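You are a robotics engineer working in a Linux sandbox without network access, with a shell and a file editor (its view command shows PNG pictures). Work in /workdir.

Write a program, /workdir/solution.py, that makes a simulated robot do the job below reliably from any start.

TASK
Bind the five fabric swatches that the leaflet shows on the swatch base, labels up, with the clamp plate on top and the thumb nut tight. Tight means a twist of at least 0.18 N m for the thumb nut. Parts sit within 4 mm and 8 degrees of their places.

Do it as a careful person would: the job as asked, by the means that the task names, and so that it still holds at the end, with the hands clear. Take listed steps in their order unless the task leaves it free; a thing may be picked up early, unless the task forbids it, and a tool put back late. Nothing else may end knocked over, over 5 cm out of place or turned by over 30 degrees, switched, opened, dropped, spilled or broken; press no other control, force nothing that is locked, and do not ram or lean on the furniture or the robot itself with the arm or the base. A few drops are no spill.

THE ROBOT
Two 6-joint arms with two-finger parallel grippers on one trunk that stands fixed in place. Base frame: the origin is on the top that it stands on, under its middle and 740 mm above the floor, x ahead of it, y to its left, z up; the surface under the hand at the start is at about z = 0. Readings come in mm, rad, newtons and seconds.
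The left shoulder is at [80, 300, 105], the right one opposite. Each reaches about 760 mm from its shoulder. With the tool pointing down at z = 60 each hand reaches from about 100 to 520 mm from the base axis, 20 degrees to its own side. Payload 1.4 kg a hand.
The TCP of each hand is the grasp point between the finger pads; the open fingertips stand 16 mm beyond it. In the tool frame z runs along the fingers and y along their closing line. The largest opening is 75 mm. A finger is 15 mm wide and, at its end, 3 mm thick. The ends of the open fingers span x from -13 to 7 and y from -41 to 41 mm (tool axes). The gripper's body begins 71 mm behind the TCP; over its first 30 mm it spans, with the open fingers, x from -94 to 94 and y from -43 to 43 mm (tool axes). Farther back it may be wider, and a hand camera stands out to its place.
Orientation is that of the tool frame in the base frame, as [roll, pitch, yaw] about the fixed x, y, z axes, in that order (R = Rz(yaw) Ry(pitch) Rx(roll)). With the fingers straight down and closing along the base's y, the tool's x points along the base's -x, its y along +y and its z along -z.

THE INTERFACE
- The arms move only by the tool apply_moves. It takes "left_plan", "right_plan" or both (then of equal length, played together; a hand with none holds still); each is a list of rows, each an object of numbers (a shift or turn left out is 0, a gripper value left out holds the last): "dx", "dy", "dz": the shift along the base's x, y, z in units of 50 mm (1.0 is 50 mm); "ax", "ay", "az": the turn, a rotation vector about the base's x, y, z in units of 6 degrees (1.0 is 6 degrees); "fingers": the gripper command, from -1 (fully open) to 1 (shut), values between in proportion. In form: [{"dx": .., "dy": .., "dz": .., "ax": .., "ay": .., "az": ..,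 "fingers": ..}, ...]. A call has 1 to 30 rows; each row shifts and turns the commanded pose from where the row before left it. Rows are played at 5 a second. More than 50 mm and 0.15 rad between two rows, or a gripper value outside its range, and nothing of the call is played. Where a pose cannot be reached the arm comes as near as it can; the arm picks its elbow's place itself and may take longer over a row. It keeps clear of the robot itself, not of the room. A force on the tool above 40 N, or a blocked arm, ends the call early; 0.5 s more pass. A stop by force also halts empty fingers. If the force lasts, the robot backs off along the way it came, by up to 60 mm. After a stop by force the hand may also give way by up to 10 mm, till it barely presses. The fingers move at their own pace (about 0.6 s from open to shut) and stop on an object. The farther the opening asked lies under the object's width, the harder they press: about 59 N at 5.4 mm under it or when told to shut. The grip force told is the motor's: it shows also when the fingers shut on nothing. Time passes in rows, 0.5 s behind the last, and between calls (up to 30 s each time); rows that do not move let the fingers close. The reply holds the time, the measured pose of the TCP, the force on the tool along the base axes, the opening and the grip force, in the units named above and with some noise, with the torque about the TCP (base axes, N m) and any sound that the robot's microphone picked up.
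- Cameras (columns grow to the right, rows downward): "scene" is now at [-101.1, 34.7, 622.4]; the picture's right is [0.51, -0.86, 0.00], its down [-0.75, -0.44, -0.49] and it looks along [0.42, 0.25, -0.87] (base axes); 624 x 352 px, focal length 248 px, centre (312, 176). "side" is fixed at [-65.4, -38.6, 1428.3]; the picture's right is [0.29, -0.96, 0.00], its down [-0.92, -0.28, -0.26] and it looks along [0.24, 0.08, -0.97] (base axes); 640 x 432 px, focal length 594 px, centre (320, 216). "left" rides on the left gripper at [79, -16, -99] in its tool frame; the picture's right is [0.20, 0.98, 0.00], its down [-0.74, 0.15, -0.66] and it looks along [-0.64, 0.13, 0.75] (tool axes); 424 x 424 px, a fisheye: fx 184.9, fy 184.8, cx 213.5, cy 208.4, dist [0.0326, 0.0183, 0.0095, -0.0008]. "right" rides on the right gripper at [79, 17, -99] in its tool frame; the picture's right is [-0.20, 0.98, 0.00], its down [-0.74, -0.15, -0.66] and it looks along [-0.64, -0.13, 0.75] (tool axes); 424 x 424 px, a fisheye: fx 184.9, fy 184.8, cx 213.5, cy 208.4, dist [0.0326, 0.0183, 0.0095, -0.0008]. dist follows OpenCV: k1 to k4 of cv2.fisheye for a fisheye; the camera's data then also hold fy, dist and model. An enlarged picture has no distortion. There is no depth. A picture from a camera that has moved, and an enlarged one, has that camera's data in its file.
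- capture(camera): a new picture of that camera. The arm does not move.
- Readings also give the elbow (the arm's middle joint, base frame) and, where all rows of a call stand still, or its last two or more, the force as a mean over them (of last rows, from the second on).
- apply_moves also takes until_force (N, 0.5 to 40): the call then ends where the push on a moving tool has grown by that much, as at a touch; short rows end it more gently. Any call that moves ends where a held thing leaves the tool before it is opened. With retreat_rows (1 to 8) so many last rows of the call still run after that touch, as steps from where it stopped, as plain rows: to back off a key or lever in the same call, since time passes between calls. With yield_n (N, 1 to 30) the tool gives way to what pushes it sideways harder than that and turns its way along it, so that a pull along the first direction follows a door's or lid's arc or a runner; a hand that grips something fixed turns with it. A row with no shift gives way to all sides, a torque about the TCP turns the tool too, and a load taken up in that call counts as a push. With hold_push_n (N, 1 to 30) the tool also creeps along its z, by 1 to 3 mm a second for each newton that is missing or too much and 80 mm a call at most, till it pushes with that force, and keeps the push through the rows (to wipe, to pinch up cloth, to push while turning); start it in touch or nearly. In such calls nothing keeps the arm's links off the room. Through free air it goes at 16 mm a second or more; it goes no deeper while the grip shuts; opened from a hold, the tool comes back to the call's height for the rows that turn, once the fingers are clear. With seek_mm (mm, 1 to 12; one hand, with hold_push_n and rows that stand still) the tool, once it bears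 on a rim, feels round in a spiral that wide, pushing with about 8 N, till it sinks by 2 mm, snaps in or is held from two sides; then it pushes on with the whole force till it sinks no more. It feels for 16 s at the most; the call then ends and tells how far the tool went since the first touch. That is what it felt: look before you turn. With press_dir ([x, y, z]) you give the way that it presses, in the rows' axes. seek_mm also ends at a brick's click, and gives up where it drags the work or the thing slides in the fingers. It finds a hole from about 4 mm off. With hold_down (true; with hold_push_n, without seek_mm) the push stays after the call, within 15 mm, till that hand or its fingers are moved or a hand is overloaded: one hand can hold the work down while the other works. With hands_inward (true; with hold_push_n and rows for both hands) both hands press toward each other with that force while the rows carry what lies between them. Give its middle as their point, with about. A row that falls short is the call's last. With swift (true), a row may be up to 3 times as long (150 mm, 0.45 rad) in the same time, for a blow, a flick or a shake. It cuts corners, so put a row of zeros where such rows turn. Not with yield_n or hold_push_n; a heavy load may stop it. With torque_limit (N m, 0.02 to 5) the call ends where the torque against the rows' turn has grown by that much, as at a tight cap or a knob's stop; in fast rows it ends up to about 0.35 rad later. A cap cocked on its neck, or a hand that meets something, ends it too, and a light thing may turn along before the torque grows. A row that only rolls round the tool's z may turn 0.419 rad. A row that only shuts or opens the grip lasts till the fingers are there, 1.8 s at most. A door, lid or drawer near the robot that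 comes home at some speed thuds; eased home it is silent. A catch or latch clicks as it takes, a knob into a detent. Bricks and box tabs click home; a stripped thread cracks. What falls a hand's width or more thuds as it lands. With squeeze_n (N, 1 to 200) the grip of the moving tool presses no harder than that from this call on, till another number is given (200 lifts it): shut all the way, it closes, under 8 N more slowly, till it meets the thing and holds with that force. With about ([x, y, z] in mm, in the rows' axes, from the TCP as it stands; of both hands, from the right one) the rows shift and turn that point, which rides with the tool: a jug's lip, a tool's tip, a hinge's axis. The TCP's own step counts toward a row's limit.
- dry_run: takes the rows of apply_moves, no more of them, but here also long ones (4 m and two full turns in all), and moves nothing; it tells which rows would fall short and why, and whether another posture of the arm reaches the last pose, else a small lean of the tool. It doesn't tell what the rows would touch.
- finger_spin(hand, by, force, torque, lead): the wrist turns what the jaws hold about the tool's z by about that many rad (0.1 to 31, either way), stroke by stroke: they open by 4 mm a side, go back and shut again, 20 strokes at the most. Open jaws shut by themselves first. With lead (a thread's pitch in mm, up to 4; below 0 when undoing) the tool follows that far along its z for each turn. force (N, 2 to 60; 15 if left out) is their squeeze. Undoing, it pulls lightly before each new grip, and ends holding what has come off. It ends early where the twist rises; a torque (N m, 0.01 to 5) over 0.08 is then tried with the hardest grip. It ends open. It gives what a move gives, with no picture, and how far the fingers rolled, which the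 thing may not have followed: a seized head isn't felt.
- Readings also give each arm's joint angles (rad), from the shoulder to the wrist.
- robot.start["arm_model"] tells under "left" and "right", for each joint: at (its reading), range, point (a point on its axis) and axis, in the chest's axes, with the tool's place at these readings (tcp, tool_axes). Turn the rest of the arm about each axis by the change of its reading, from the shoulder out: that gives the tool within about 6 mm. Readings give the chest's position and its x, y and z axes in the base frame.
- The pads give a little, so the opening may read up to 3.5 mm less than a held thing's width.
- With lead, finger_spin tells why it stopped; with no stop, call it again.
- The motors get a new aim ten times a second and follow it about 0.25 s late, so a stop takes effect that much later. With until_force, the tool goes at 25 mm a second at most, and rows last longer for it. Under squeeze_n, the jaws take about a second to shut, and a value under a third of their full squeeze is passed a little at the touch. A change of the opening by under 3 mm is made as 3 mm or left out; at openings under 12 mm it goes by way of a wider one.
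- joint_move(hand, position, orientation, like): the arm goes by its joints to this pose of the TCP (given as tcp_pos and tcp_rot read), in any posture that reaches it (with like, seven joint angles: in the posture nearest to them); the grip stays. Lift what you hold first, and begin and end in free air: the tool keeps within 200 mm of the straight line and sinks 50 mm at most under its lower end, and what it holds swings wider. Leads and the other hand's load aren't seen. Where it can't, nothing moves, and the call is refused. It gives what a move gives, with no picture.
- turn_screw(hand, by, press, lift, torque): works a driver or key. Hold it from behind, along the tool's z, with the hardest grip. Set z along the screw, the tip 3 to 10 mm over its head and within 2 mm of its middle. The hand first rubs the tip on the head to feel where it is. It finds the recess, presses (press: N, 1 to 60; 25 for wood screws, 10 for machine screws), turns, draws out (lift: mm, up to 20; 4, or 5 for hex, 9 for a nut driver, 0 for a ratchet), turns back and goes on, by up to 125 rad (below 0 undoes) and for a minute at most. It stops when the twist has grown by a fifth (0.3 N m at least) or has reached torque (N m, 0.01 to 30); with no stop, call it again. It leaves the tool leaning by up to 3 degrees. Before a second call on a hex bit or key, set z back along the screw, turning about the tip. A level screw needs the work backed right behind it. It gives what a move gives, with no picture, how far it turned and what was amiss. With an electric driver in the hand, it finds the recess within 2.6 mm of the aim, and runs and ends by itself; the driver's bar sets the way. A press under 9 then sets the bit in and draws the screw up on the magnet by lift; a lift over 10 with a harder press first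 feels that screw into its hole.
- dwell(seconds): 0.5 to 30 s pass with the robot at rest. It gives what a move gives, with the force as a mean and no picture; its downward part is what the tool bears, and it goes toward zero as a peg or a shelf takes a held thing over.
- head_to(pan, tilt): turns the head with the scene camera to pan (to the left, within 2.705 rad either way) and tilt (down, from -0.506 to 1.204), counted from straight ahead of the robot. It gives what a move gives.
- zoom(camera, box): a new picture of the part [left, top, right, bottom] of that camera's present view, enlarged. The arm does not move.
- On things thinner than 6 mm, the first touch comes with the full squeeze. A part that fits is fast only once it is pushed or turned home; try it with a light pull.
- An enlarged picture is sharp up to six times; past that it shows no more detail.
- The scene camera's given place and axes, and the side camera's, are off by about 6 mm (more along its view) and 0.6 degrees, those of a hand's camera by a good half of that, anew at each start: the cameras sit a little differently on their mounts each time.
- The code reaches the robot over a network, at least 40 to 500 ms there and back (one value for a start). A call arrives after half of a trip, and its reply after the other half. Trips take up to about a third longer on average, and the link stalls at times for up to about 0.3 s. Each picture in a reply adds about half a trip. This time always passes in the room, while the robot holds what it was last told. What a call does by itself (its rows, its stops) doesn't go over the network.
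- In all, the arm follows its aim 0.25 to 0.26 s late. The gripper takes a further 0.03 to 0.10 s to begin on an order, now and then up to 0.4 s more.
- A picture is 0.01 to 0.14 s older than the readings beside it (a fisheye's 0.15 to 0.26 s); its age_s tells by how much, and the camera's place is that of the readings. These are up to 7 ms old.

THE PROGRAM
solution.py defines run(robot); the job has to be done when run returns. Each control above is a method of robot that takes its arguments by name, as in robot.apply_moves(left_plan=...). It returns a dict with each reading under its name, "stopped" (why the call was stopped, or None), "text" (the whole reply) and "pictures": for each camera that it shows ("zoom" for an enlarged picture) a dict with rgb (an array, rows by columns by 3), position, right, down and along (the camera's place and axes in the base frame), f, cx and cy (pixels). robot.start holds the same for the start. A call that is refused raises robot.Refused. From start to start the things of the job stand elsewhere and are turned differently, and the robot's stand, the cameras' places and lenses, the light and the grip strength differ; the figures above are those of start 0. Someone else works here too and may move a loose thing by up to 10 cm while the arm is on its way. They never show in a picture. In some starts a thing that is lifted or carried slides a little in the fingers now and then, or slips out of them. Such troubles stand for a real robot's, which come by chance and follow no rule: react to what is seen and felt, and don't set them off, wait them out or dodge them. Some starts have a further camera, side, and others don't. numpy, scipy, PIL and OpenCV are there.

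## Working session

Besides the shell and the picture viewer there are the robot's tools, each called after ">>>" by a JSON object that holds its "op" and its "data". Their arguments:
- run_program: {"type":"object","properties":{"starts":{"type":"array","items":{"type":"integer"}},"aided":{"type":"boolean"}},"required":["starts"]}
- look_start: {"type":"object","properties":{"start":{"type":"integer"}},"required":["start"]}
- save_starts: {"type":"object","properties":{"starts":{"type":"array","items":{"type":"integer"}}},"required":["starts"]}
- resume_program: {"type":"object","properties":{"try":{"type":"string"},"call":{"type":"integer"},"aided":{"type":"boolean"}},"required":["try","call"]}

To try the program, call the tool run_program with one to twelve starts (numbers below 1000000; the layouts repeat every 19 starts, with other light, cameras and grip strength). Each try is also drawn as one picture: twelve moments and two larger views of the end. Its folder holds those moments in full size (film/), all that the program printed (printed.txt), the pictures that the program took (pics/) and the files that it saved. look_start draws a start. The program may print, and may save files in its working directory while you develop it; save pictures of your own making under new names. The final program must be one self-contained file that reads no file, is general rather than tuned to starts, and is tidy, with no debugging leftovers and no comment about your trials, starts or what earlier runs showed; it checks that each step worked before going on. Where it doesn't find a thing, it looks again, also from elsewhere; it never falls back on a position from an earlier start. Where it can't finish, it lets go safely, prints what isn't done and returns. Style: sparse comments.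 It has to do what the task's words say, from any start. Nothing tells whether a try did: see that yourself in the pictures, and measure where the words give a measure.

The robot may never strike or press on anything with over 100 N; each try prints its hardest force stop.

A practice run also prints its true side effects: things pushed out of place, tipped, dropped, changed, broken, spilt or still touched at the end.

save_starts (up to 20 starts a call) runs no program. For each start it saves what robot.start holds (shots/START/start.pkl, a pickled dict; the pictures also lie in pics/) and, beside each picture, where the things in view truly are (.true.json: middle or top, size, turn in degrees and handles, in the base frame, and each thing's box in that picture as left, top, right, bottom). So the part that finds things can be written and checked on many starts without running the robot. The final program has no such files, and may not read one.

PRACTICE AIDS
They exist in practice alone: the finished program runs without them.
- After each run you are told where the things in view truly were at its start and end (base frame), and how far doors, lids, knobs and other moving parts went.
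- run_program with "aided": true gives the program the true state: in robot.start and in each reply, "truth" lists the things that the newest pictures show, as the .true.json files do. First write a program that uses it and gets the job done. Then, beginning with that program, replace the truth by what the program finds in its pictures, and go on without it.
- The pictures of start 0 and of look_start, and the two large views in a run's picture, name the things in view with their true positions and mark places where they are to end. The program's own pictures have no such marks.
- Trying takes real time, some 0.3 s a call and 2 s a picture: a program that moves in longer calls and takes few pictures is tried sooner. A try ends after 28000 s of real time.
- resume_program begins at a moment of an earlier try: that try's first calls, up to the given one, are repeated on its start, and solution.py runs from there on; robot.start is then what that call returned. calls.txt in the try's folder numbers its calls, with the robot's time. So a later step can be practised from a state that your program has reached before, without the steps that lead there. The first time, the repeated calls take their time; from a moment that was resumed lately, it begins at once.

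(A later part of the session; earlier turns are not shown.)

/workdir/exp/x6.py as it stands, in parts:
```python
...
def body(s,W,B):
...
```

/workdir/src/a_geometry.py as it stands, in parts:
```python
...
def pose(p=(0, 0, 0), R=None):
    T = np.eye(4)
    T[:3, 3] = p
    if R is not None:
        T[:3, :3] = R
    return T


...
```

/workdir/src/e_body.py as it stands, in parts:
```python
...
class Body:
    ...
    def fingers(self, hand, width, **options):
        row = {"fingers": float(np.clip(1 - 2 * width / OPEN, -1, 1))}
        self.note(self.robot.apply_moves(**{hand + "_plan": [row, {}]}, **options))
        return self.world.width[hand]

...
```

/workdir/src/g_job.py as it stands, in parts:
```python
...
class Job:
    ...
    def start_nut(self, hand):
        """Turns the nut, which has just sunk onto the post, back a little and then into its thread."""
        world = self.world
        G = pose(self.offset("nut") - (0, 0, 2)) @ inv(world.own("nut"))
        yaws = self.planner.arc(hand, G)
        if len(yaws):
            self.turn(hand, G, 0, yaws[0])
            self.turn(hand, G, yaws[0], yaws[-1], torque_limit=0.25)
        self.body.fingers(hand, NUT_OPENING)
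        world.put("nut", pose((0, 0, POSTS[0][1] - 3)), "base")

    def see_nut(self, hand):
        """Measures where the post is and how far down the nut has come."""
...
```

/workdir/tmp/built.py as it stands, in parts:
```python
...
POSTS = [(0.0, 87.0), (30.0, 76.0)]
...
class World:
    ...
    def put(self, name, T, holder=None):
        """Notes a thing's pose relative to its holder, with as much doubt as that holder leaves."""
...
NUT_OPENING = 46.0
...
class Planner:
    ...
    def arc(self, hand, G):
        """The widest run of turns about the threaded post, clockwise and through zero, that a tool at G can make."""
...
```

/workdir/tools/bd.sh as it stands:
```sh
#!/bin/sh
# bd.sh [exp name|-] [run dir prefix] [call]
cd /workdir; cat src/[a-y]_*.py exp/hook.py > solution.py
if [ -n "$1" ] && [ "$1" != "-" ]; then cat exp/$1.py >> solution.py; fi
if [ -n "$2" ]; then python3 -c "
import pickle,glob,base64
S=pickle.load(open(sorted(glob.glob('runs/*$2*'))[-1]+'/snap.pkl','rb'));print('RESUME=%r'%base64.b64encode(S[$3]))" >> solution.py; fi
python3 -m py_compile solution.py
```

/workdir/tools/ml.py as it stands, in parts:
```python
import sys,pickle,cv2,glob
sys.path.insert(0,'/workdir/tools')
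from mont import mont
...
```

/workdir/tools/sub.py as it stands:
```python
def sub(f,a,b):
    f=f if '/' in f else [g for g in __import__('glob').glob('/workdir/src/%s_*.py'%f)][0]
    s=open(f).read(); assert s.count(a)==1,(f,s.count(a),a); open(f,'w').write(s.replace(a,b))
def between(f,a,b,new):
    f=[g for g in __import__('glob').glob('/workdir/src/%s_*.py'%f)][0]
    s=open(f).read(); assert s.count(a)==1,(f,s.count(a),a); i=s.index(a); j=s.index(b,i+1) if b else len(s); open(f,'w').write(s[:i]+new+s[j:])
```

```bash
cd /workdir && cat > tmp/ed.py <<'EOF'
import sys; sys.path.insert(0,'/workdir/tools')
from sub import *
sub('g','''        yaws = self.planner.arc(hand, G)
        if len(yaws):''','''        world.put("nut", pose((0, 0, POSTS[0][1] - 3)), "base")
        yaws = self.planner.arc(hand, G)
        if len(yaws):''')
sub('g','''        self.body.fingers(hand, NUT_OPENING)
        world.put("nut", pose((0, 0, POSTS[0][1] - 3)), "base")
''','''        self.body.fingers(hand, NUT_OPENING)
''')
EOF
python3 tmp/ed.py; tools/bd.sh
```

```text
(no output)
```

>>> {"op": "run_program", "data": {"starts": [52,53,54,55,56,58,59,60,61,62]}}

```text
start 52: the program ran to its end; ended at 354 s after 205 calls; force stops 0; side effects: sw ink is still touched; picture: runs/029_start52/film.png
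truly, at the start (base frame, mm): swatch base middle [353.0, 94.0, 44.0], turned -88.0 degrees; blue swatch middle [570.0, -245.0, 5.0], turned -15.0 degrees; green swatch middle [242.0, 232.0, 5.0], turned -82.0 degrees; orange swatch middle [281.0, 344.0, 5.0], turned -111.0 degrees; brown swatch middle [408.0, -21.0, 5.0], turned -87.0 degrees; cream swatch middle [444.0, 344.0, 5.0], turned -64.0 degrees; clamp plate middle [329.0, -245.0, 5.0], turned -177.0 degrees; thumb nut middle [254.0, -359.0, 7.0], turned -29.0 degrees; pink catalogue middle [404.0, -455.0, 9.0], turned -93.0 degrees; purple swatch middle [354.0, -120.0, 5.0], turned 90.0 degrees; grey swatch middle [354.0, 500.0, 5.0], turned 90.0 degrees; leaflet middle [641.0, 176.0, 133.0], turned -87.0 degrees; brown catalogue middle [414.0, 655.0, 9.0], turned -86.0 degrees
truly, at the end (base frame, mm): swatch base middle [309.0, 109.0, 44.0], turned -82.0 degrees; blue swatch middle [129.0, -76.0, 29.0], turned -59.0 degrees; green swatch middle [242.0, 232.0, 5.0], turned -82.0 degrees; orange swatch middle [281.0, 344.0, 5.0], turned -111.0 degrees; brown swatch middle [408.0, -21.0, 5.0], turned -87.0 degrees; cream swatch middle [444.0, 344.0, 5.0], turned -64.0 degrees; clamp plate middle [329.0, -245.0, 5.0], turned -177.0 degrees; thumb nut middle [254.0, -359.0, 7.0], turned -29.0 degrees; purple swatch middle [354.0, -120.0, 5.0], turned 90.0 degrees; grey swatch middle [354.0, 500.0, 5.0], turned 90.0 degrees; brown catalogue middle [414.0, 655.0, 9.0], turned -86.0 degrees
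Trying again: the place is no longer free.
Trying again: the arm falls short.
Trying again: the arm falls short.
Trying again: the arm falls short.
Trying again: the arm falls short.
Trying again: the arm falls short.
Trying again: the arm falls short.
Trying again: the arm falls short.
Trying again: the arm falls short.
Trying again: the arm falls short.
Trying again: the arm falls short.
Trying again: the arm falls short.
Trying again: the arm falls short.
Trying again: the arm falls short.
Trying again: the arm falls short.
Trying again: the arm falls short.
Trying again: the arm falls short.
Trying again: the arm falls short.
Trying again: the arm falls short.
Trying again: the arm falls short.
Trying again: the arm falls short.
Trying again: the arm falls short.
Trying again: the arm falls short.
Trying again: the arm falls short.
Trying again: the arm falls short.
Trying again: the arm falls short.
Trying again: the arm falls short.
Trying again: the arm falls short.
Trying again: the arm falls short.
Trying again: the arm falls short.
Trying again: the arm falls short.
Not done: the blue part is not on the posts; the green part is not on the posts; the orange part is not on the posts; the brown part is not on the posts; the cream part is not on the posts; the plate part is not on the posts; the nut part is not on the posts; the nut is not tight.
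END 0 calls 205 pecks 0 0 real 300

start 53: the program ran to its end; ended at 848 s after 613 calls; force stops 0; side effects: none; picture: runs/029_start53/film.png
truly, at the start (base frame, mm): swatch base middle [353.0, 191.0, 44.0], turned -81.0 degrees; blue swatch middle [390.0, -181.0, 5.0], turned -86.0 degrees; green swatch middle [334.0, 326.0, 5.0], turned -82.0 degrees; orange swatch middle [504.0, 483.0, 5.0], turned 87.0 degrees; brown swatch middle [213.0, 32.0, 5.0], turned -114.0 degrees; cream swatch middle [194.0, 470.0, 5.0], turned -100.0 degrees; clamp plate middle [555.0, -185.0, 5.0], turned 102.0 degrees; thumb nut middle [93.0, -21.0, 7.0], turned 175.0 degrees; pink catalogue middle [354.0, -405.0, 9.0], turned -93.0 degrees; leaflet middle [605.0, 189.0, 133.0], turned -90.0 degrees; purple swatch middle [304.0, -70.0, 5.0], turned 90.0 degrees; grey swatch middle [304.0, 550.0, 5.0], turned 90.0 degrees; brown catalogue middle [364.0, 705.0, 9.0], turned -86.0 degrees
truly, at the end (base frame, mm): swatch base middle [333.0, 191.0, 44.0], turned -80.0 degrees; blue swatch middle [339.0, 192.0, 23.0], turned -80.0 degrees; green swatch middle [352.0, 193.0, 33.0], turned -80.0 degrees; orange swatch middle [364.0, 196.0, 43.0], turned -80.0 degrees; brown swatch middle [377.0, 197.0, 53.0], turned -79.0 degrees; cream swatch middle [390.0, 200.0, 63.0], turned -79.0 degrees; clamp plate middle [409.0, 203.0, 73.0], turned -79.0 degrees; thumb nut middle [112.0, 17.0, 13.0], turned 140.0 degrees; grey swatch middle [304.0, 550.0, 5.0], turned 90.0 degrees; pink catalogue middle [354.0, -405.0, 9.0], turned -93.0 degrees; brown catalogue middle [364.0, 705.0, 9.0], turned -86.0 degrees
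Trying again: the nut part has been moved.
Trying again: stopped in row 9 (left hand): the held thing left the tool; the commanded pose is now the measured one.
Trying again: the nut part is not where it was.
Trying again: the nut part is not where it was.
Trying again: the grip missed the nut part.
Trying again: the arm falls short.
Trying again: the arm falls short.
Trying again: the arm falls short.
Trying again: the arm falls short.
Trying again: the arm falls short.
Trying again: the arm falls short.
Trying again: the arm falls short.
Trying again: the arm falls short.
Trying again: the arm falls short.
Trying again: the arm falls short.
Trying again: the arm falls short.
Trying again: the arm falls short.
Trying again: the arm falls short.
Trying again: the arm falls short.
Trying again: the arm falls short.
Trying again: the arm falls short.
Trying again: the arm falls short.
Trying again: the arm falls short.
Trying again: the arm falls short.
Trying again: the arm falls short.
Trying again: the arm falls short.
Trying again: the arm falls short.
Trying again: the arm falls short.
Trying again: the arm falls short.
Trying again: the arm falls short.
Trying again: the arm falls short.
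Not done: the nut part is not on the posts; the nut is not tight.
END 6 calls 613 pecks 7 8 real 654

start 54: the program ran to its end; ended at 891 s after 529 calls; force stops 0; side effects: none; picture: runs/029_start54/film.png
truly, at the start (base frame, mm): swatch base middle [389.0, -130.0, 44.0], turned -106.0 degrees; blue swatch middle [152.0, -548.0, 5.0], turned -142.0 degrees; green swatch middle [365.0, 24.0, 5.0], turned 97.0 degrees; orange swatch middle [437.0, 209.0, 5.0], turned -81.0 degrees; brown swatch middle [174.0, -212.0, 5.0], turned 25.0 degrees; cream swatch middle [275.0, 132.0, 5.0], turned -98.0 degrees; clamp plate middle [592.0, -387.0, 5.0], turned 71.0 degrees; thumb nut middle [331.0, -477.0, 7.0], turned -162.0 degrees; grey swatch middle [354.0, 300.0, 5.0], turned 90.0 degrees; purple swatch middle [354.0, -320.0, 5.0], turned 90.0 degrees; brown catalogue middle [414.0, 455.0, 9.0], turned -86.0 degrees; leaflet middle [658.0, -52.0, 133.0], turned -87.0 degrees; pink catalogue middle [404.0, -655.0, 9.0], turned -93.0 degrees
truly, at the end (base frame, mm): swatch base middle [342.0, -151.0, 44.0], turned -120.0 degrees; blue swatch middle [349.0, -155.0, 23.0], turned -119.0 degrees; green swatch middle [359.0, -161.0, 33.0], turned -119.0 degrees; orange swatch middle [370.0, -167.0, 43.0], turned -119.0 degrees; brown swatch middle [382.0, -173.0, 53.0], turned -119.0 degrees; cream swatch middle [393.0, -180.0, 63.0], turned -119.0 degrees; clamp plate middle [410.0, -190.0, 73.0], turned 61.0 degrees; thumb nut middle [423.0, -197.0, 85.0], turned 97.0 degrees; brown catalogue middle [414.0, 455.0, 9.0], turned -86.0 degrees; purple swatch middle [354.0, -320.0, 5.0], turned 90.0 degrees; grey swatch middle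 [354.0, 300.0, 5.0], turned 90.0 degrees; pink catalogue middle [404.0, -655.0, 9.0], turned -93.0 degrees
Done: the swatches are bound and the nut is tight.
END 7 calls 529 pecks 10 3 real 828

start 55: the program ran to its end; ended at 286 s after 189 calls; force stops 0; side effects: none; picture: runs/029_start55/film.png
truly, at the start (base frame, mm): swatch base middle [401.0, -23.0, 44.0], turned 97.0 degrees; blue swatch middle [309.0, -298.0, 5.0], turned 92.0 degrees; green swatch middle [140.0, 60.0, 5.0], turned 171.0 degrees; orange swatch middle [268.0, 286.0, 5.0], turned -80.0 degrees; brown swatch middle [489.0, -247.0, 5.0], turned -170.0 degrees; cream swatch middle [368.0, 154.0, 5.0], turned 89.0 degrees; clamp plate middle [458.0, -405.0, 5.0], turned 123.0 degrees; thumb nut middle [181.0, -438.0, 7.0], turned -138.0 degrees; purple swatch middle [354.0, -220.0, 5.0], turned 90.0 degrees; grey swatch middle [354.0, 400.0, 5.0], turned 90.0 degrees; brown catalogue middle [414.0, 555.0, 9.0], turned -86.0 degrees; pink catalogue middle [404.0, -555.0, 9.0], turned -93.0 degrees; leaflet middle [666.0, 7.0, 133.0], turned -92.0 degrees
truly, at the end (base frame, mm): swatch base middle [401.0, -23.0, 44.0], turned 97.0 degrees; blue swatch middle [309.0, -298.0, 5.0], turned 92.0 degrees; green swatch middle [140.0, 60.0, 5.0], turned 171.0 degrees; orange swatch middle [268.0, 286.0, 5.0], turned -80.0 degrees; brown swatch middle [489.0, -247.0, 5.0], turned -170.0 degrees; cream swatch middle [368.0, 154.0, 5.0], turned 89.0 degrees; clamp plate middle [458.0, -405.0, 5.0], turned 123.0 degrees; thumb nut middle [181.0, -438.0, 7.0], turned -138.0 degrees; grey swatch middle [354.0, 400.0, 5.0], turned 90.0 degrees; pink catalogue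 middle [404.0, -555.0, 9.0], turned -93.0 degrees; brown catalogue middle [414.0, 555.0, 9.0], turned -86.0 degrees; purple swatch middle [354.0, -220.0, 5.0], turned 90.0 degrees
Trying again: the arm falls short.
Trying again: the arm falls short.
Trying again: the arm falls short.
Trying again: the arm falls short.
Trying again: the arm falls short.
Trying again: the arm falls short.
Trying again: the arm falls short.
Trying again: the arm falls short.
Trying again: the arm falls short.
Trying again: the arm falls short.
Trying again: the arm falls short.
Trying again: the arm falls short.
Trying again: the arm falls short.
Trying again: the arm falls short.
Trying again: the arm falls short.
Trying again: the arm falls short.
Trying again: the arm falls short.
Trying again: the arm falls short.
Trying again: the arm falls short.
Trying again: the arm falls short.
Trying again: the arm falls short.
Trying again: the arm falls short.
Trying again: the arm falls short.
Trying again: the arm falls short.
Trying again: the arm falls short.
Trying again: the arm falls short.
Trying again: the arm falls short.
Trying again: the arm falls short.
Trying again: the arm falls short.
Trying again: the arm falls short.
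Trying again: the arm falls short.
Not done: the blue part is not on the posts; the green part is not on the posts; the orange part is not on the posts; the brown part is not on the posts; the cream part is not on the posts; the plate part is not on the posts; the nut part is not on the posts; the nut is not tight.
END 0 calls 189 pecks 0 0 real 204

start 56: the program ran to its end; ended at 984 s after 578 calls; force stops 0; side effects: none; picture: runs/029_start56/film.png
truly, at the start (base frame, mm): swatch base middle [282.0, 145.0, 44.0], turned -82.0 degrees; blue swatch middle [466.0, -196.0, 5.0], turned 93.0 degrees; green swatch middle [279.0, 294.0, 5.0], turned 91.0 degrees; orange swatch middle [428.0, 459.0, 5.0], turned 89.0 degrees; brown swatch middle [345.0, 20.0, 5.0], turned -98.0 degrees; cream swatch middle [275.0, 407.0, 5.0], turned -89.0 degrees; clamp plate middle [38.0, -121.0, 5.0], turned -26.0 degrees; thumb nut middle [310.0, -243.0, 7.0], turned 82.0 degrees; pink catalogue middle [354.0, -405.0, 9.0], turned -93.0 degrees; leaflet middle [552.0, 135.0, 133.0], turned -88.0 degrees; purple swatch middle [304.0, -70.0, 5.0], turned 90.0 degrees; grey swatch middle [304.0, 550.0, 5.0], turned 90.0 degrees; brown catalogue middle [364.0, 705.0, 9.0], turned -86.0 degrees
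truly, at the end (base frame, mm): swatch base middle [282.0, 145.0, 44.0], turned -82.0 degrees; blue swatch middle [289.0, 147.0, 23.0], turned -82.0 degrees; green swatch middle [301.0, 147.0, 33.0], turned -81.0 degrees; orange swatch middle [315.0, 149.0, 43.0], turned -81.0 degrees; brown swatch middle [327.0, 152.0, 53.0], turned -82.0 degrees; cream swatch middle [339.0, 154.0, 63.0], turned -82.0 degrees; clamp plate middle [359.0, 157.0, 73.0], turned 98.0 degrees; thumb nut middle [373.0, 159.0, 85.0], turned 23.0 degrees; grey swatch middle [304.0, 550.0, 5.0], turned 90.0 degrees; pink catalogue middle [354.0, -405.0, 9.0], turned -93.0 degrees; brown catalogue middle [364.0, 705.0, 9.0], turned -86.0 degrees
Done: the swatches are bound and the nut is tight.
END 7 calls 578 pecks 10 9 real 916

start 58: the program ran to its end; ended at 1177 s after 784 calls; force stops 0; side effects: none; picture: runs/029_start58/film.png
truly, at the start (base frame, mm): swatch base middle [392.0, 166.0, 44.0], turned -98.0 degrees; blue swatch middle [330.0, -156.0, 5.0], turned -91.0 degrees; green swatch middle [345.0, 281.0, 5.0], turned 85.0 degrees; orange swatch middle [322.0, 467.0, 5.0], turned -84.0 degrees; brown swatch middle [311.0, 39.0, 5.0], turned 75.0 degrees; cream swatch middle [334.0, 368.0, 5.0], turned -94.0 degrees; clamp plate middle [363.0, -270.0, 5.0], turned 83.0 degrees; thumb nut middle [217.0, -285.0, 7.0], turned -3.0 degrees; pink catalogue middle [404.0, -405.0, 9.0], turned -93.0 degrees; purple swatch middle [354.0, -70.0, 5.0], turned 90.0 degrees; grey swatch middle [354.0, 550.0, 5.0], turned 90.0 degrees; leaflet middle [665.0, 166.0, 133.0], turned -91.0 degrees; brown catalogue middle [414.0, 705.0, 9.0], turned -86.0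 degrees
truly, at the end (base frame, mm): swatch base middle [322.0, 180.0, 44.0], turned -99.0 degrees; blue swatch middle [329.0, 179.0, 23.0], turned -99.0 degrees; green swatch middle [343.0, 177.0, 33.0], turned -98.0 degrees; orange swatch middle [354.0, 175.0, 43.0], turned -98.0 degrees; brown swatch middle [366.0, 174.0, 53.0], turned -99.0 degrees; cream swatch middle [380.0, 171.0, 63.0], turned -98.0 degrees; clamp plate middle [400.0, 169.0, 73.0], turned 83.0 degrees; thumb nut middle [414.0, 167.0, 85.0], turned -67.0 degrees; grey swatch middle [354.0, 550.0, 5.0], turned 90.0 degrees; pink catalogue middle [404.0, -405.0, 9.0], turned -93.0 degrees; brown catalogue middle [414.0, 705.0, 9.0], turned -86.0 degrees
Trying again: stopped in row 5 (left hand): the held thing left the tool; the commanded pose is now the measured one.
Done: the swatches are bound and the nut is tight.
END 7 calls 784 pecks 11 16 real 1218

start 59: the program ran to its end; ended at 858 s after 532 calls; force stops 0; side effects: none; picture: runs/029_start59/film.png
truly, at the start (base frame, mm): swatch base middle [360.0, 34.0, 44.0], turned -93.0 degrees; blue swatch middle [389.0, -299.0, 5.0], turned -93.0 degrees; green swatch middle [275.0, 149.0, 5.0], turned -91.0 degrees; orange swatch middle [405.0, 357.0, 5.0], turned -95.0 degrees; brown swatch middle [363.0, -74.0, 5.0], turned -83.0 degrees; cream swatch middle [279.0, 253.0, 5.0], turned -86.0 degrees; clamp plate middle [104.0, -116.0, 5.0], turned 144.0 degrees; thumb nut middle [166.0, -332.0, 7.0], turned -179.0 degrees; purple swatch middle [354.0, -170.0, 5.0], turned 90.0 degrees; grey swatch middle [354.0, 450.0, 5.0], turned 90.0 degrees; pink catalogue middle [404.0, -505.0, 9.0],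 turned -93.0 degrees; brown catalogue middle [414.0, 605.0, 9.0], turned -86.0 degrees; leaflet middle [634.0, -22.0, 133.0], turned -81.0 degrees
truly, at the end (base frame, mm): swatch base middle [233.0, 49.0, 44.0], turned -94.0 degrees; blue swatch middle [241.0, 49.0, 23.0], turned -94.0 degrees; green swatch middle [253.0, 48.0, 33.0], turned -93.0 degrees; orange swatch middle [266.0, 46.0, 43.0], turned -93.0 degrees; brown swatch middle [277.0, 47.0, 53.0], turned -94.0 degrees; cream swatch middle [291.0, 46.0, 63.0], turned -94.0 degrees; clamp plate middle [310.0, 44.0, 73.0], turned -94.0 degrees; thumb nut middle [166.0, -332.0, 7.0], turned -179.0 degrees; grey swatch middle [354.0, 450.0, 5.0], turned 90.0 degrees; pink catalogue middle [404.0, -505.0, 9.0], turned -93.0 degrees; brown catalogue middle [414.0, 605.0, 9.0], turned -86.0 degrees
Trying again: the arm falls short.
Trying again: the arm falls short.
Trying again: the arm falls short.
Trying again: the arm falls short.
Trying again: the arm falls short.
Trying again: the arm falls short.
Trying again: the arm falls short.
Trying again: the arm falls short.
Trying again: the arm falls short.
Trying again: the arm falls short.
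Trying again: the arm falls short.
Trying again: the arm falls short.
Trying again: the arm falls short.
Trying again: the arm falls short.
Trying again: the arm falls short.
Trying again: the arm falls short.
Trying again: the arm falls short.
Trying again: the arm falls short.
Trying again: the arm falls short.
Trying again: the arm falls short.
Trying again: the arm falls short.
Trying again: the arm falls short.
Trying again: the arm falls short.
Trying again: the arm falls short.
Trying again: the arm falls short.
Trying again: the arm falls short.
Trying again: the arm falls short.
Trying again: the arm falls short.
Trying again: the arm falls short.
Trying again: the arm falls short.
Trying again: the arm falls short.
Not done: the nut part is not on the posts; the nut is not tight.
END 6 calls 532 pecks 6 12 real 699

start 60: the program ran to its end; ended at 1036 s after 564 calls; force stops 0; side effects: none; picture: runs/029_start60/film.png
truly, at the start (base frame, mm): swatch base middle [399.0, 81.0, 44.0], turned -84.0 degrees; blue swatch middle [343.0, -194.0, 5.0], turned -91.0 degrees; green swatch middle [239.0, 209.0, 5.0], turned -74.0 degrees; orange swatch middle [387.0, 424.0, 5.0], turned -92.0 degrees; brown swatch middle [459.0, 200.0, 5.0], turned -101.0 degrees; cream swatch middle [385.0, 326.0, 5.0], turned -84.0 degrees; clamp plate middle [207.0, -334.0, 5.0], turned -70.0 degrees; thumb nut middle [494.0, -174.0, 7.0], turned -40.0 degrees; pink catalogue middle [404.0, -455.0, 9.0], turned -93.0 degrees; purple swatch middle [354.0, -120.0, 5.0], turned 90.0 degrees; grey swatch middle [354.0, 500.0, 5.0], turned 90.0 degrees; leaflet middle [656.0, 140.0, 133.0], turned -92.0 degrees; brown catalogue middle [414.0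, 655.0, 9.0], turned -86.0 degrees
truly, at the end (base frame, mm): swatch base middle [283.0, 94.0, 44.0], turned -83.0 degrees; blue swatch middle [291.0, 96.0, 23.0], turned -83.0 degrees; green swatch middle [303.0, 98.0, 33.0], turned -84.0 degrees; orange swatch middle [316.0, 100.0, 43.0], turned -84.0 degrees; brown swatch middle [328.0, 101.0, 53.0], turned -84.0 degrees; cream swatch middle [340.0, 103.0, 63.0], turned -84.0 degrees; clamp plate middle [360.0, 105.0, 73.0], turned 96.0 degrees; thumb nut middle [375.0, 106.0, 85.0], turned -167.0 degrees; grey swatch middle [354.0, 500.0, 5.0], turned 90.0 degrees; pink catalogue middle [404.0, -455.0, 9.0], turned -93.0 degrees; brown catalogue middle [414.0, 655.0, 9.0], turned -86.0 degrees
Trying again: the hand does not get round the nut part.
Trying again: the hand does not get round the nut part.
Done: the swatches are bound and the nut is tight.
END 7 calls 564 pecks 8 9 real 950

start 61: the program ran to its end; ended at 738 s after 461 calls; force stops 0; side effects: none; picture: runs/029_start61/film.png
truly, at the start (base frame, mm): swatch base middle [265.0, 152.0, 44.0], turned -94.0 degrees; blue swatch middle [179.0, -141.0, 5.0], turned 14.0 degrees; green swatch middle [469.0, 316.0, 5.0], turned -170.0 degrees; orange swatch middle [372.0, 509.0, 5.0], turned -80.0 degrees; brown swatch middle [461.0, 126.0, 5.0], turned 168.0 degrees; cream swatch middle [306.0, 394.0, 5.0], turned -121.0 degrees; clamp plate middle [488.0, -99.0, 5.0], turned -15.0 degrees; thumb nut middle [218.0, 53.0, 7.0], turned 169.0 degrees; pink catalogue middle [404.0, -355.0, 9.0], turned -93.0 degrees; leaflet middle [650.0, 160.0, 133.0], turned -93.0 degrees; purple swatch middle [354.0,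 -20.0, 5.0], turned 90.0 degrees; grey swatch middle [354.0, 600.0, 5.0], turned 90.0 degrees
truly, at the end (base frame, mm): swatch base middle [265.0, 152.0, 44.0], turned -94.0 degrees; blue swatch middle [273.0, 152.0, 23.0], turned -93.0 degrees; green swatch middle [285.0, 152.0, 33.0], turned -94.0 degrees; orange swatch middle [297.0, 151.0, 43.0], turned -94.0 degrees; brown swatch middle [311.0, 150.0, 53.0], turned -94.0 degrees; cream swatch middle [323.0, 149.0, 63.0], turned -94.0 degrees; clamp plate middle [343.0, 148.0, 73.0], turned 86.0 degrees; thumb nut middle [358.0, 147.0, 85.0], turned -128.0 degrees; grey swatch middle [354.0, 600.0, 5.0], turned 90.0 degrees; pink catalogue middle [404.0, -355.0, 9.0], turned -93.0 degrees; brown catalogue middle [414.0, 755.0, 9.0], turned -86.0 degrees
Trying again: stopped in row 7 (left hand): the held thing left the tool; the commanded pose is now the measured one.
Trying again: the plate part has been moved.
Done: the swatches are bound and the nut is tight.
END 7 calls 461 pecks 8 2 real 741

start 62: the program ran to its end; ended at 1173 s after 638 calls; force stops 0; side effects: none; picture: runs/029_start62/film.png
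truly, at the start (base frame, mm): swatch base middle [301.0, 189.0, 44.0], turned -89.0 degrees; blue swatch middle [420.0, -140.0, 5.0], turned -78.0 degrees; green swatch middle [364.0, 339.0, 5.0], turned 84.0 degrees; orange swatch middle [392.0, 505.0, 5.0], turned -80.0 degrees; brown swatch middle [103.0, 59.0, 5.0], turned 171.0 degrees; cream swatch middle [354.0, 420.0, 5.0], turned -90.0 degrees; clamp plate middle [241.0, -265.0, 5.0], turned 154.0 degrees; thumb nut middle [198.0, -178.0, 7.0], turned -86.0 degrees; pink catalogue middle [404.0, -355.0, 9.0], turned -93.0 degrees; leaflet middle [620.0, 222.0, 133.0], turned -99.0 degrees; purple swatch middle [354.0, -20.0, 5.0], turned 90.0 degrees; grey swatch middle [354.0, 600.0, 5.0], turned 90.0 degrees
truly, at the end (base frame, mm): swatch base middle [304.0, 185.0, 44.0], turned -91.0 degrees; blue swatch middle [311.0, 186.0, 23.0], turned -91.0 degrees; green swatch middle [323.0, 184.0, 33.0], turned -90.0 degrees; orange swatch middle [337.0, 184.0, 43.0], turned -90.0 degrees; brown swatch middle [348.0, 185.0, 53.0], turned -90.0 degrees; cream swatch middle [361.0, 184.0, 63.0], turned -90.0 degrees; clamp plate middle [382.0, 184.0, 73.0], turned -90.0 degrees; thumb nut middle [396.0, 184.0, 85.0], turned -63.0 degrees; grey swatch middle [354.0, 600.0, 5.0], turned 90.0 degrees; pink catalogue middle [404.0, -355.0, 9.0], turned -93.0 degrees; brown catalogue middle [414.0, 755.0, 9.0], turned -86.0 degrees
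Trying again: the nut part is not where it was.
Trying again: the nut part is not where it was.
Done: the swatches are bound and the nut is tight.
END 7 calls 638 pecks 11 5 real 1143
```

```bash
cd /workdir && for s in 52 53 55 59; do echo == $s; grep -m1 -B7 -A9 "out of reach" runs/029_start$s/events.txt | grep -v study | cut -c1-260; done; echo; grep -h "out of reach" runs/029_start5[468]/events.txt runs/029_start6*/events.txt | cut -c1-250
```

```text
== 52
  49   96.2  FAIL the place is no longer free
  49   96.2 recover
  51  100.0 == step
  51  100.0 put_down blue right (199.1,-31.3,0.0|-148.9)
  51  100.0  route right 4 [[141.0, -44.0, 74.0], [139.0, -71.0, 101.0], [133.0, -120.0, 89.0], [84.0, -101.0, 64.0]]
  54  107.1    SOUND right hand out of reach, approached as far as the arm can: row 6 (row 6: the arm would meet the robot's body; short by 4.0 mm and 0.0 rad)
  54  107.1    FAIL the arm falls short
  54  107.1 recover
  56  110.6 == step
  56  110.6 put_down blue right (199.1,-31.3,0.0|-148.9)
  58  112.8   doubt ['purple']
  59  115.5    SOUND right hand out of reach, approached as far as the arm can: row 5 (row 5: the arm would meet the robot's body; short by 4.0 mm and 0.0 rad)
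  59  115.5    FAIL the arm falls short
  59  115.5 recover
== 53
 419  568.2   route left 3 [[89.0, -22.0, 73.0], [86.0, 27.0, 94.0], [66.0, 37.0, 74.0]]
 421  572.2    doubt ['nut']
 422  572.2   inspect ['nut'] True
 424  574.4   inspect ['nut'] True
 429  578.9  round [-0.3  -0.15  0.14] F [1.0, 0.7, 2.5] trim [-1.86  0.31  1.39]
 430  580.3  fingers 0 -> 24.7 58.7
 431  581.1   SOUND left hand out of reach, approached as far as the arm can: row 1 (row 1: the arm would meet the robot's body; short by 6.0 mm and 0.0 rad)
 431  581.1   FAIL the arm falls short
 431  581.1 put_down nut left (102.3,51.7,0.0|-39.7)
 432  583.7  STOP stopped in row 9 (left hand): the held thing left the tool; the commanded pose is now the measured one
 432  583.7  FAIL stopped in row 9 (left hand): the held thing left the tool; the commanded pose is now the measured one
 432  583.7 recover
 433  584.9  lose nut
 435  587.5 == step
 435  587.5 search
== 55
  30   69.5 == step
  30   69.5 take blue right (12.7,0.0,17.8|180.0)
  34   76.3    SOUND right hand out of reach, approached as far as the arm can: row 3 (row 3: the arm would meet the robot's body; short by 11.0 mm and 0.0 rad)
  34   76.3    FAIL the arm falls short
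  34   76.3 recover
  36   79.2 == step
  36   79.2 take blue right (12.7,0.0,17.8|180.0)
  39   82.9    SOUND right hand out of reach, approached as far as the arm can: row 3 (row 3: the arm would meet the robot's body; short by 4.0 mm and 0.0 rad)
  39   82.9    FAIL the arm falls short
  39   82.9 recover
  41   86.0 == step
== 59
 394  612.7 lower plate left
 398  617.7  inspect ['base', 'plate'] True [-0.04  0.57 67.98] [-0.    0.03 -0.91]
 398  617.7 == step
 398  617.7 take nut right (0.0,0.0,18.0|-140.0)
 399  622.1   route left 3 [[317.0, 41.0, 119.0], [341.0, 344.0, 153.0], [95.0, 534.0, 162.0]]
 400  628.5   route right 3 [[104.0, -528.0, 159.0], [188.0, -384.0, 108.0], [173.0, -334.0, 73.0]]
 403  635.8    SOUND right hand out of reach, approached as far as the arm can: row 1 (row 1: the arm would meet the robot's body; short by 10.0 mm and 0.0 rad)
 403  635.8    FAIL the arm falls short
 403  635.8 recover
 405  638.7 == step
 405  638.7 take nut right (0.0,0.0,18.0|-140.0)
 408  644.1    SOUND right hand out of reach, approached as far as the arm can: row 1 (row 1: the arm would meet the robot's body; short by 11.0 mm and 0.0 rad)
 408  644.1    FAIL the arm falls short
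 408  644.1 recover
 409  645.5 == step

 454  726.3  SOUND left hand out of reach, approached as far as the arm can: row 1 (row 1: the arm can't take that pose from this posture; short by 0.0 mm and 0.052 rad)
```

```bash
cd /workdir; ls; ls tools exp src; wc -l src/*.py; cat src/e_body.py
```

```text
__pycache__
exp
pics
runs
shots
solution.py
src
start0
tmp
tools
exp:
O1.txt
P1.txt
cal1.py
cal2.py
cal3.py
cal4.py
cal5.py
dev.py
e1.py
e2.py
e2b.py
e3.py
hook.py
lib0.py
n1.py
n2.py
off.py
p1.py
p2.py
p3.py
t1.py
t10.py
t11.py
t12.py
t13.py
t14.py
t15.py
t2.py
t3.py
t4.py
t5.py
t6.py
t7.py
t8.py
t9.py
w1.py
w2.py
w3.py
w4.py
w5.py
x0.py
x1.py
x2.py
x3.py
x4.py
x5.py
x6.py

src:
a_geometry.py
b_things.py
c_world.py
d_find.py
e_body.py
f_plan.py
g_job.py

tools:
bd.sh
bx.sh
kin0.py
ml.py
mont.py
pk.py
sub.py
tab.py
  238 src/a_geometry.py
  177 src/b_things.py
  395 src/c_world.py
  182 src/d_find.py
  125 src/e_body.py
  298 src/f_plan.py
  583 src/g_job.py
 1998 total


# ---------------------------------------------------------------- moving and looking

def rows(path):
    steps = [np.r_[(B[:3, 3] - A[:3, 3]) / 50, rotvec(B @ inv(A)) / (6 * DEG)] for A, B in zip(path, path[1:])]
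    return [dict(zip(("dx", "dy", "dz", "ax", "ay", "az"), step.round(5).tolist())) for step in steps]


class Body:
    """Leads the arms and takes pictures. Goals are true poses; the world turns them into poses as read."""

    def __init__(self, robot, world):
        self.robot, self.world, self.read = robot, world, {}
        self.note(robot.start)
        self.aim = dict(self.read)
        self.trim = np.zeros(3)
        self.whole = {}

    def note(self, reply):
        self.reply = reply
        for hand in SIDE:
            turn = Rotation.from_euler("xyz", reply[hand + "_tcp_rot"]).as_matrix()
            self.read[hand] = pose(reply[hand + "_tcp_pos"], turn)
            q, exact = np.delete(reply[hand + "_joint angles"], 2), inverse(hand, self.read[hand])
            self.world.q[hand] = trail(self.world.q.get(hand, q), exact if abs(exact - q).max() < 0.01 else q)
            self.world.width[hand] = reply[hand + "_width"]

    def play(self, paths, rest=2, **options):
        """Leads each hand's aim through its list of poses as read. Returns why it was stopped, if it was."""
        length = max(map(len, paths.values())) + rest
        plans = {hand + "_plan": rows([self.aim[hand]] + path + path[-1:] * (length - len(path))) for hand, path in paths.items()}
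        for k in range(0, length, 30):
            self.note(self.robot.apply_moves(**{key: plan[k:k + 30] for key, plan in plans.items()}, **options))
            if self.reply["stopped"] or "out of reach" in self.reply["text"]:
                self.aim.update({hand: self.read[hand] for hand in paths})
                if not self.reply["stopped"]:
                    raise FellShort("the arm falls short")
                return self.reply["stopped"]
            self.aim.update({hand: path[min(k + 30, len(path)) - 1] for hand, path in paths.items()})
        return None

    def move(self, paths, rest=2):
        stopped = self.play(paths, rest)
        if stopped:
            raise Failed(stopped)

    def reaches(self, hand, route):
        """Whether the arm can go through these joint angles without meeting the robot itself."""
        path = forward(hand, np.vstack([np.linspace(self.world.q[hand], route[0], 12)[1:-1], route]))
        return "fall short" not in self.robot.dry_run(**{hand + "_plan": rows([self.aim[hand], *path])})["text"]

    def as_read(self, hand, T):
        q = self.world.joints(hand, T)
        if not np.isfinite(q).all():
            raise FellShort("a pose is out of reach")
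        return forward(hand, q)

    def straight(self, hand, goal, step):
        start = self.aim[hand]
        n = math.ceil(max(norm(goal[:3, 3] - start[:3, 3]) / step, norm(rotvec(goal @ inv(start))) / min(0.12, 0.012 * step), 1))
        return [between(start, goal, (k + 1) / n) for k in range(n)]

    def line(self, hand, T, step=12, rest=2):
        self.move({hand: self.straight(hand, shifted(self.as_read(hand, T), self.trim), step)}, rest)

    def swing(self, hand, route, step=32):
        """Poses as read along straight lines between the route's joint angles."""
        path = []
        for a, b in zip(route, route[1:]):
            fine = forward(hand, np.linspace(a, b, 41))
            shift = norm(np.diff(fine[:, :3, 3], axis=0)).max() * 40
            n = math.ceil(max(shift / step, norm(rotvec(fine[1] @ inv(fine[0]))) * 40 / (0.0038 * step), 1))
            path += list(forward(hand, np.linspace(a, b, n + 1)[1:]))
        return self.straight(hand, path[0], 45) + path[1:]

    def follow(self, hand, route):
        """Goes through free air along a route, and makes up for any shortfall at its end."""
        goal, self.trim = forward(hand, route[-1]), np.zeros(3)
        self.move({hand: self.swing(hand, route)}, 3)
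        for _ in range(2):
            if norm(self.read[hand][:3, 3] - goal[:3, 3]) < 6 and norm(rotvec(goal @ inv(self.read[hand]))) < 2.5 * DEG:
                return
            self.aim[hand] = self.read[hand]
            self.move({hand: self.straight(hand, goal, 15)}, 3)
        if norm(self.read[hand][:3, 3] - goal[:3, 3]) > 10:
            raise FellShort("the arm falls short")

    def steer(self, hand, goal, heights, point):
        """Comes down toward a goal by those heights over it and trims out the sticky joints' lag at a point of the tool.

        Returns what is left of the error; it ends early where something holds the tool up.
        """
        for k, height in enumerate(heights):
            self.line(hand, shifted(goal, (0, 0, height)), 5, 0)
            error = apply(goal, point) + (0, 0, height) - apply(self.world.tool(hand), point)
            if k > 1 and error[2] < -5.5:
                break
            if 0 < k < len(heights) - 1:
                self.trim = np.clip(self.trim + error * (0.7, 0.7, 0.5), -8, 8)
        return error

    def fingers(self, hand, width, **options):
        row = {"fingers": float(np.clip(1 - 2 * width / OPEN, -1, 1))}
        self.note(self.robot.apply_moves(**{hand + "_plan": [row, {}]}, **options))
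        return self.world.width[hand]

    def wait(self, seconds):
        self.note(self.robot.dwell(seconds=seconds))

    def view(self, camera, window=None):
        if window is None:
            picture = self.whole[camera] = self.robot.capture(camera=camera)["pictures"][camera]
        else:
            picture = self.robot.zoom(camera=camera, box=[int(v) for v in window])["pictures"]["zoom"]
        return View(camera, picture, self.world.q, self.world.width)

    def close_up(self, hand, points, least=70):
        """An enlarged picture of some points, from the hand's camera."""
        view = View(hand, self.whole[hand], self.world.q, self.world.width)
        view.q = dict(self.world.q)
        pixels = np.clip(view.project(apply(inv(self.world.eye(view)), points)), 0, view.size)
        half = min(max(least / 2, np.ptp(pixels, axis=0).max() / 2 + 8), 120)
        middle = np.clip((pixels.max(0) + pixels.min(0)) / 2, half, view.size - half)
        return self.view(hand, [*middle - half, *middle + half])
```

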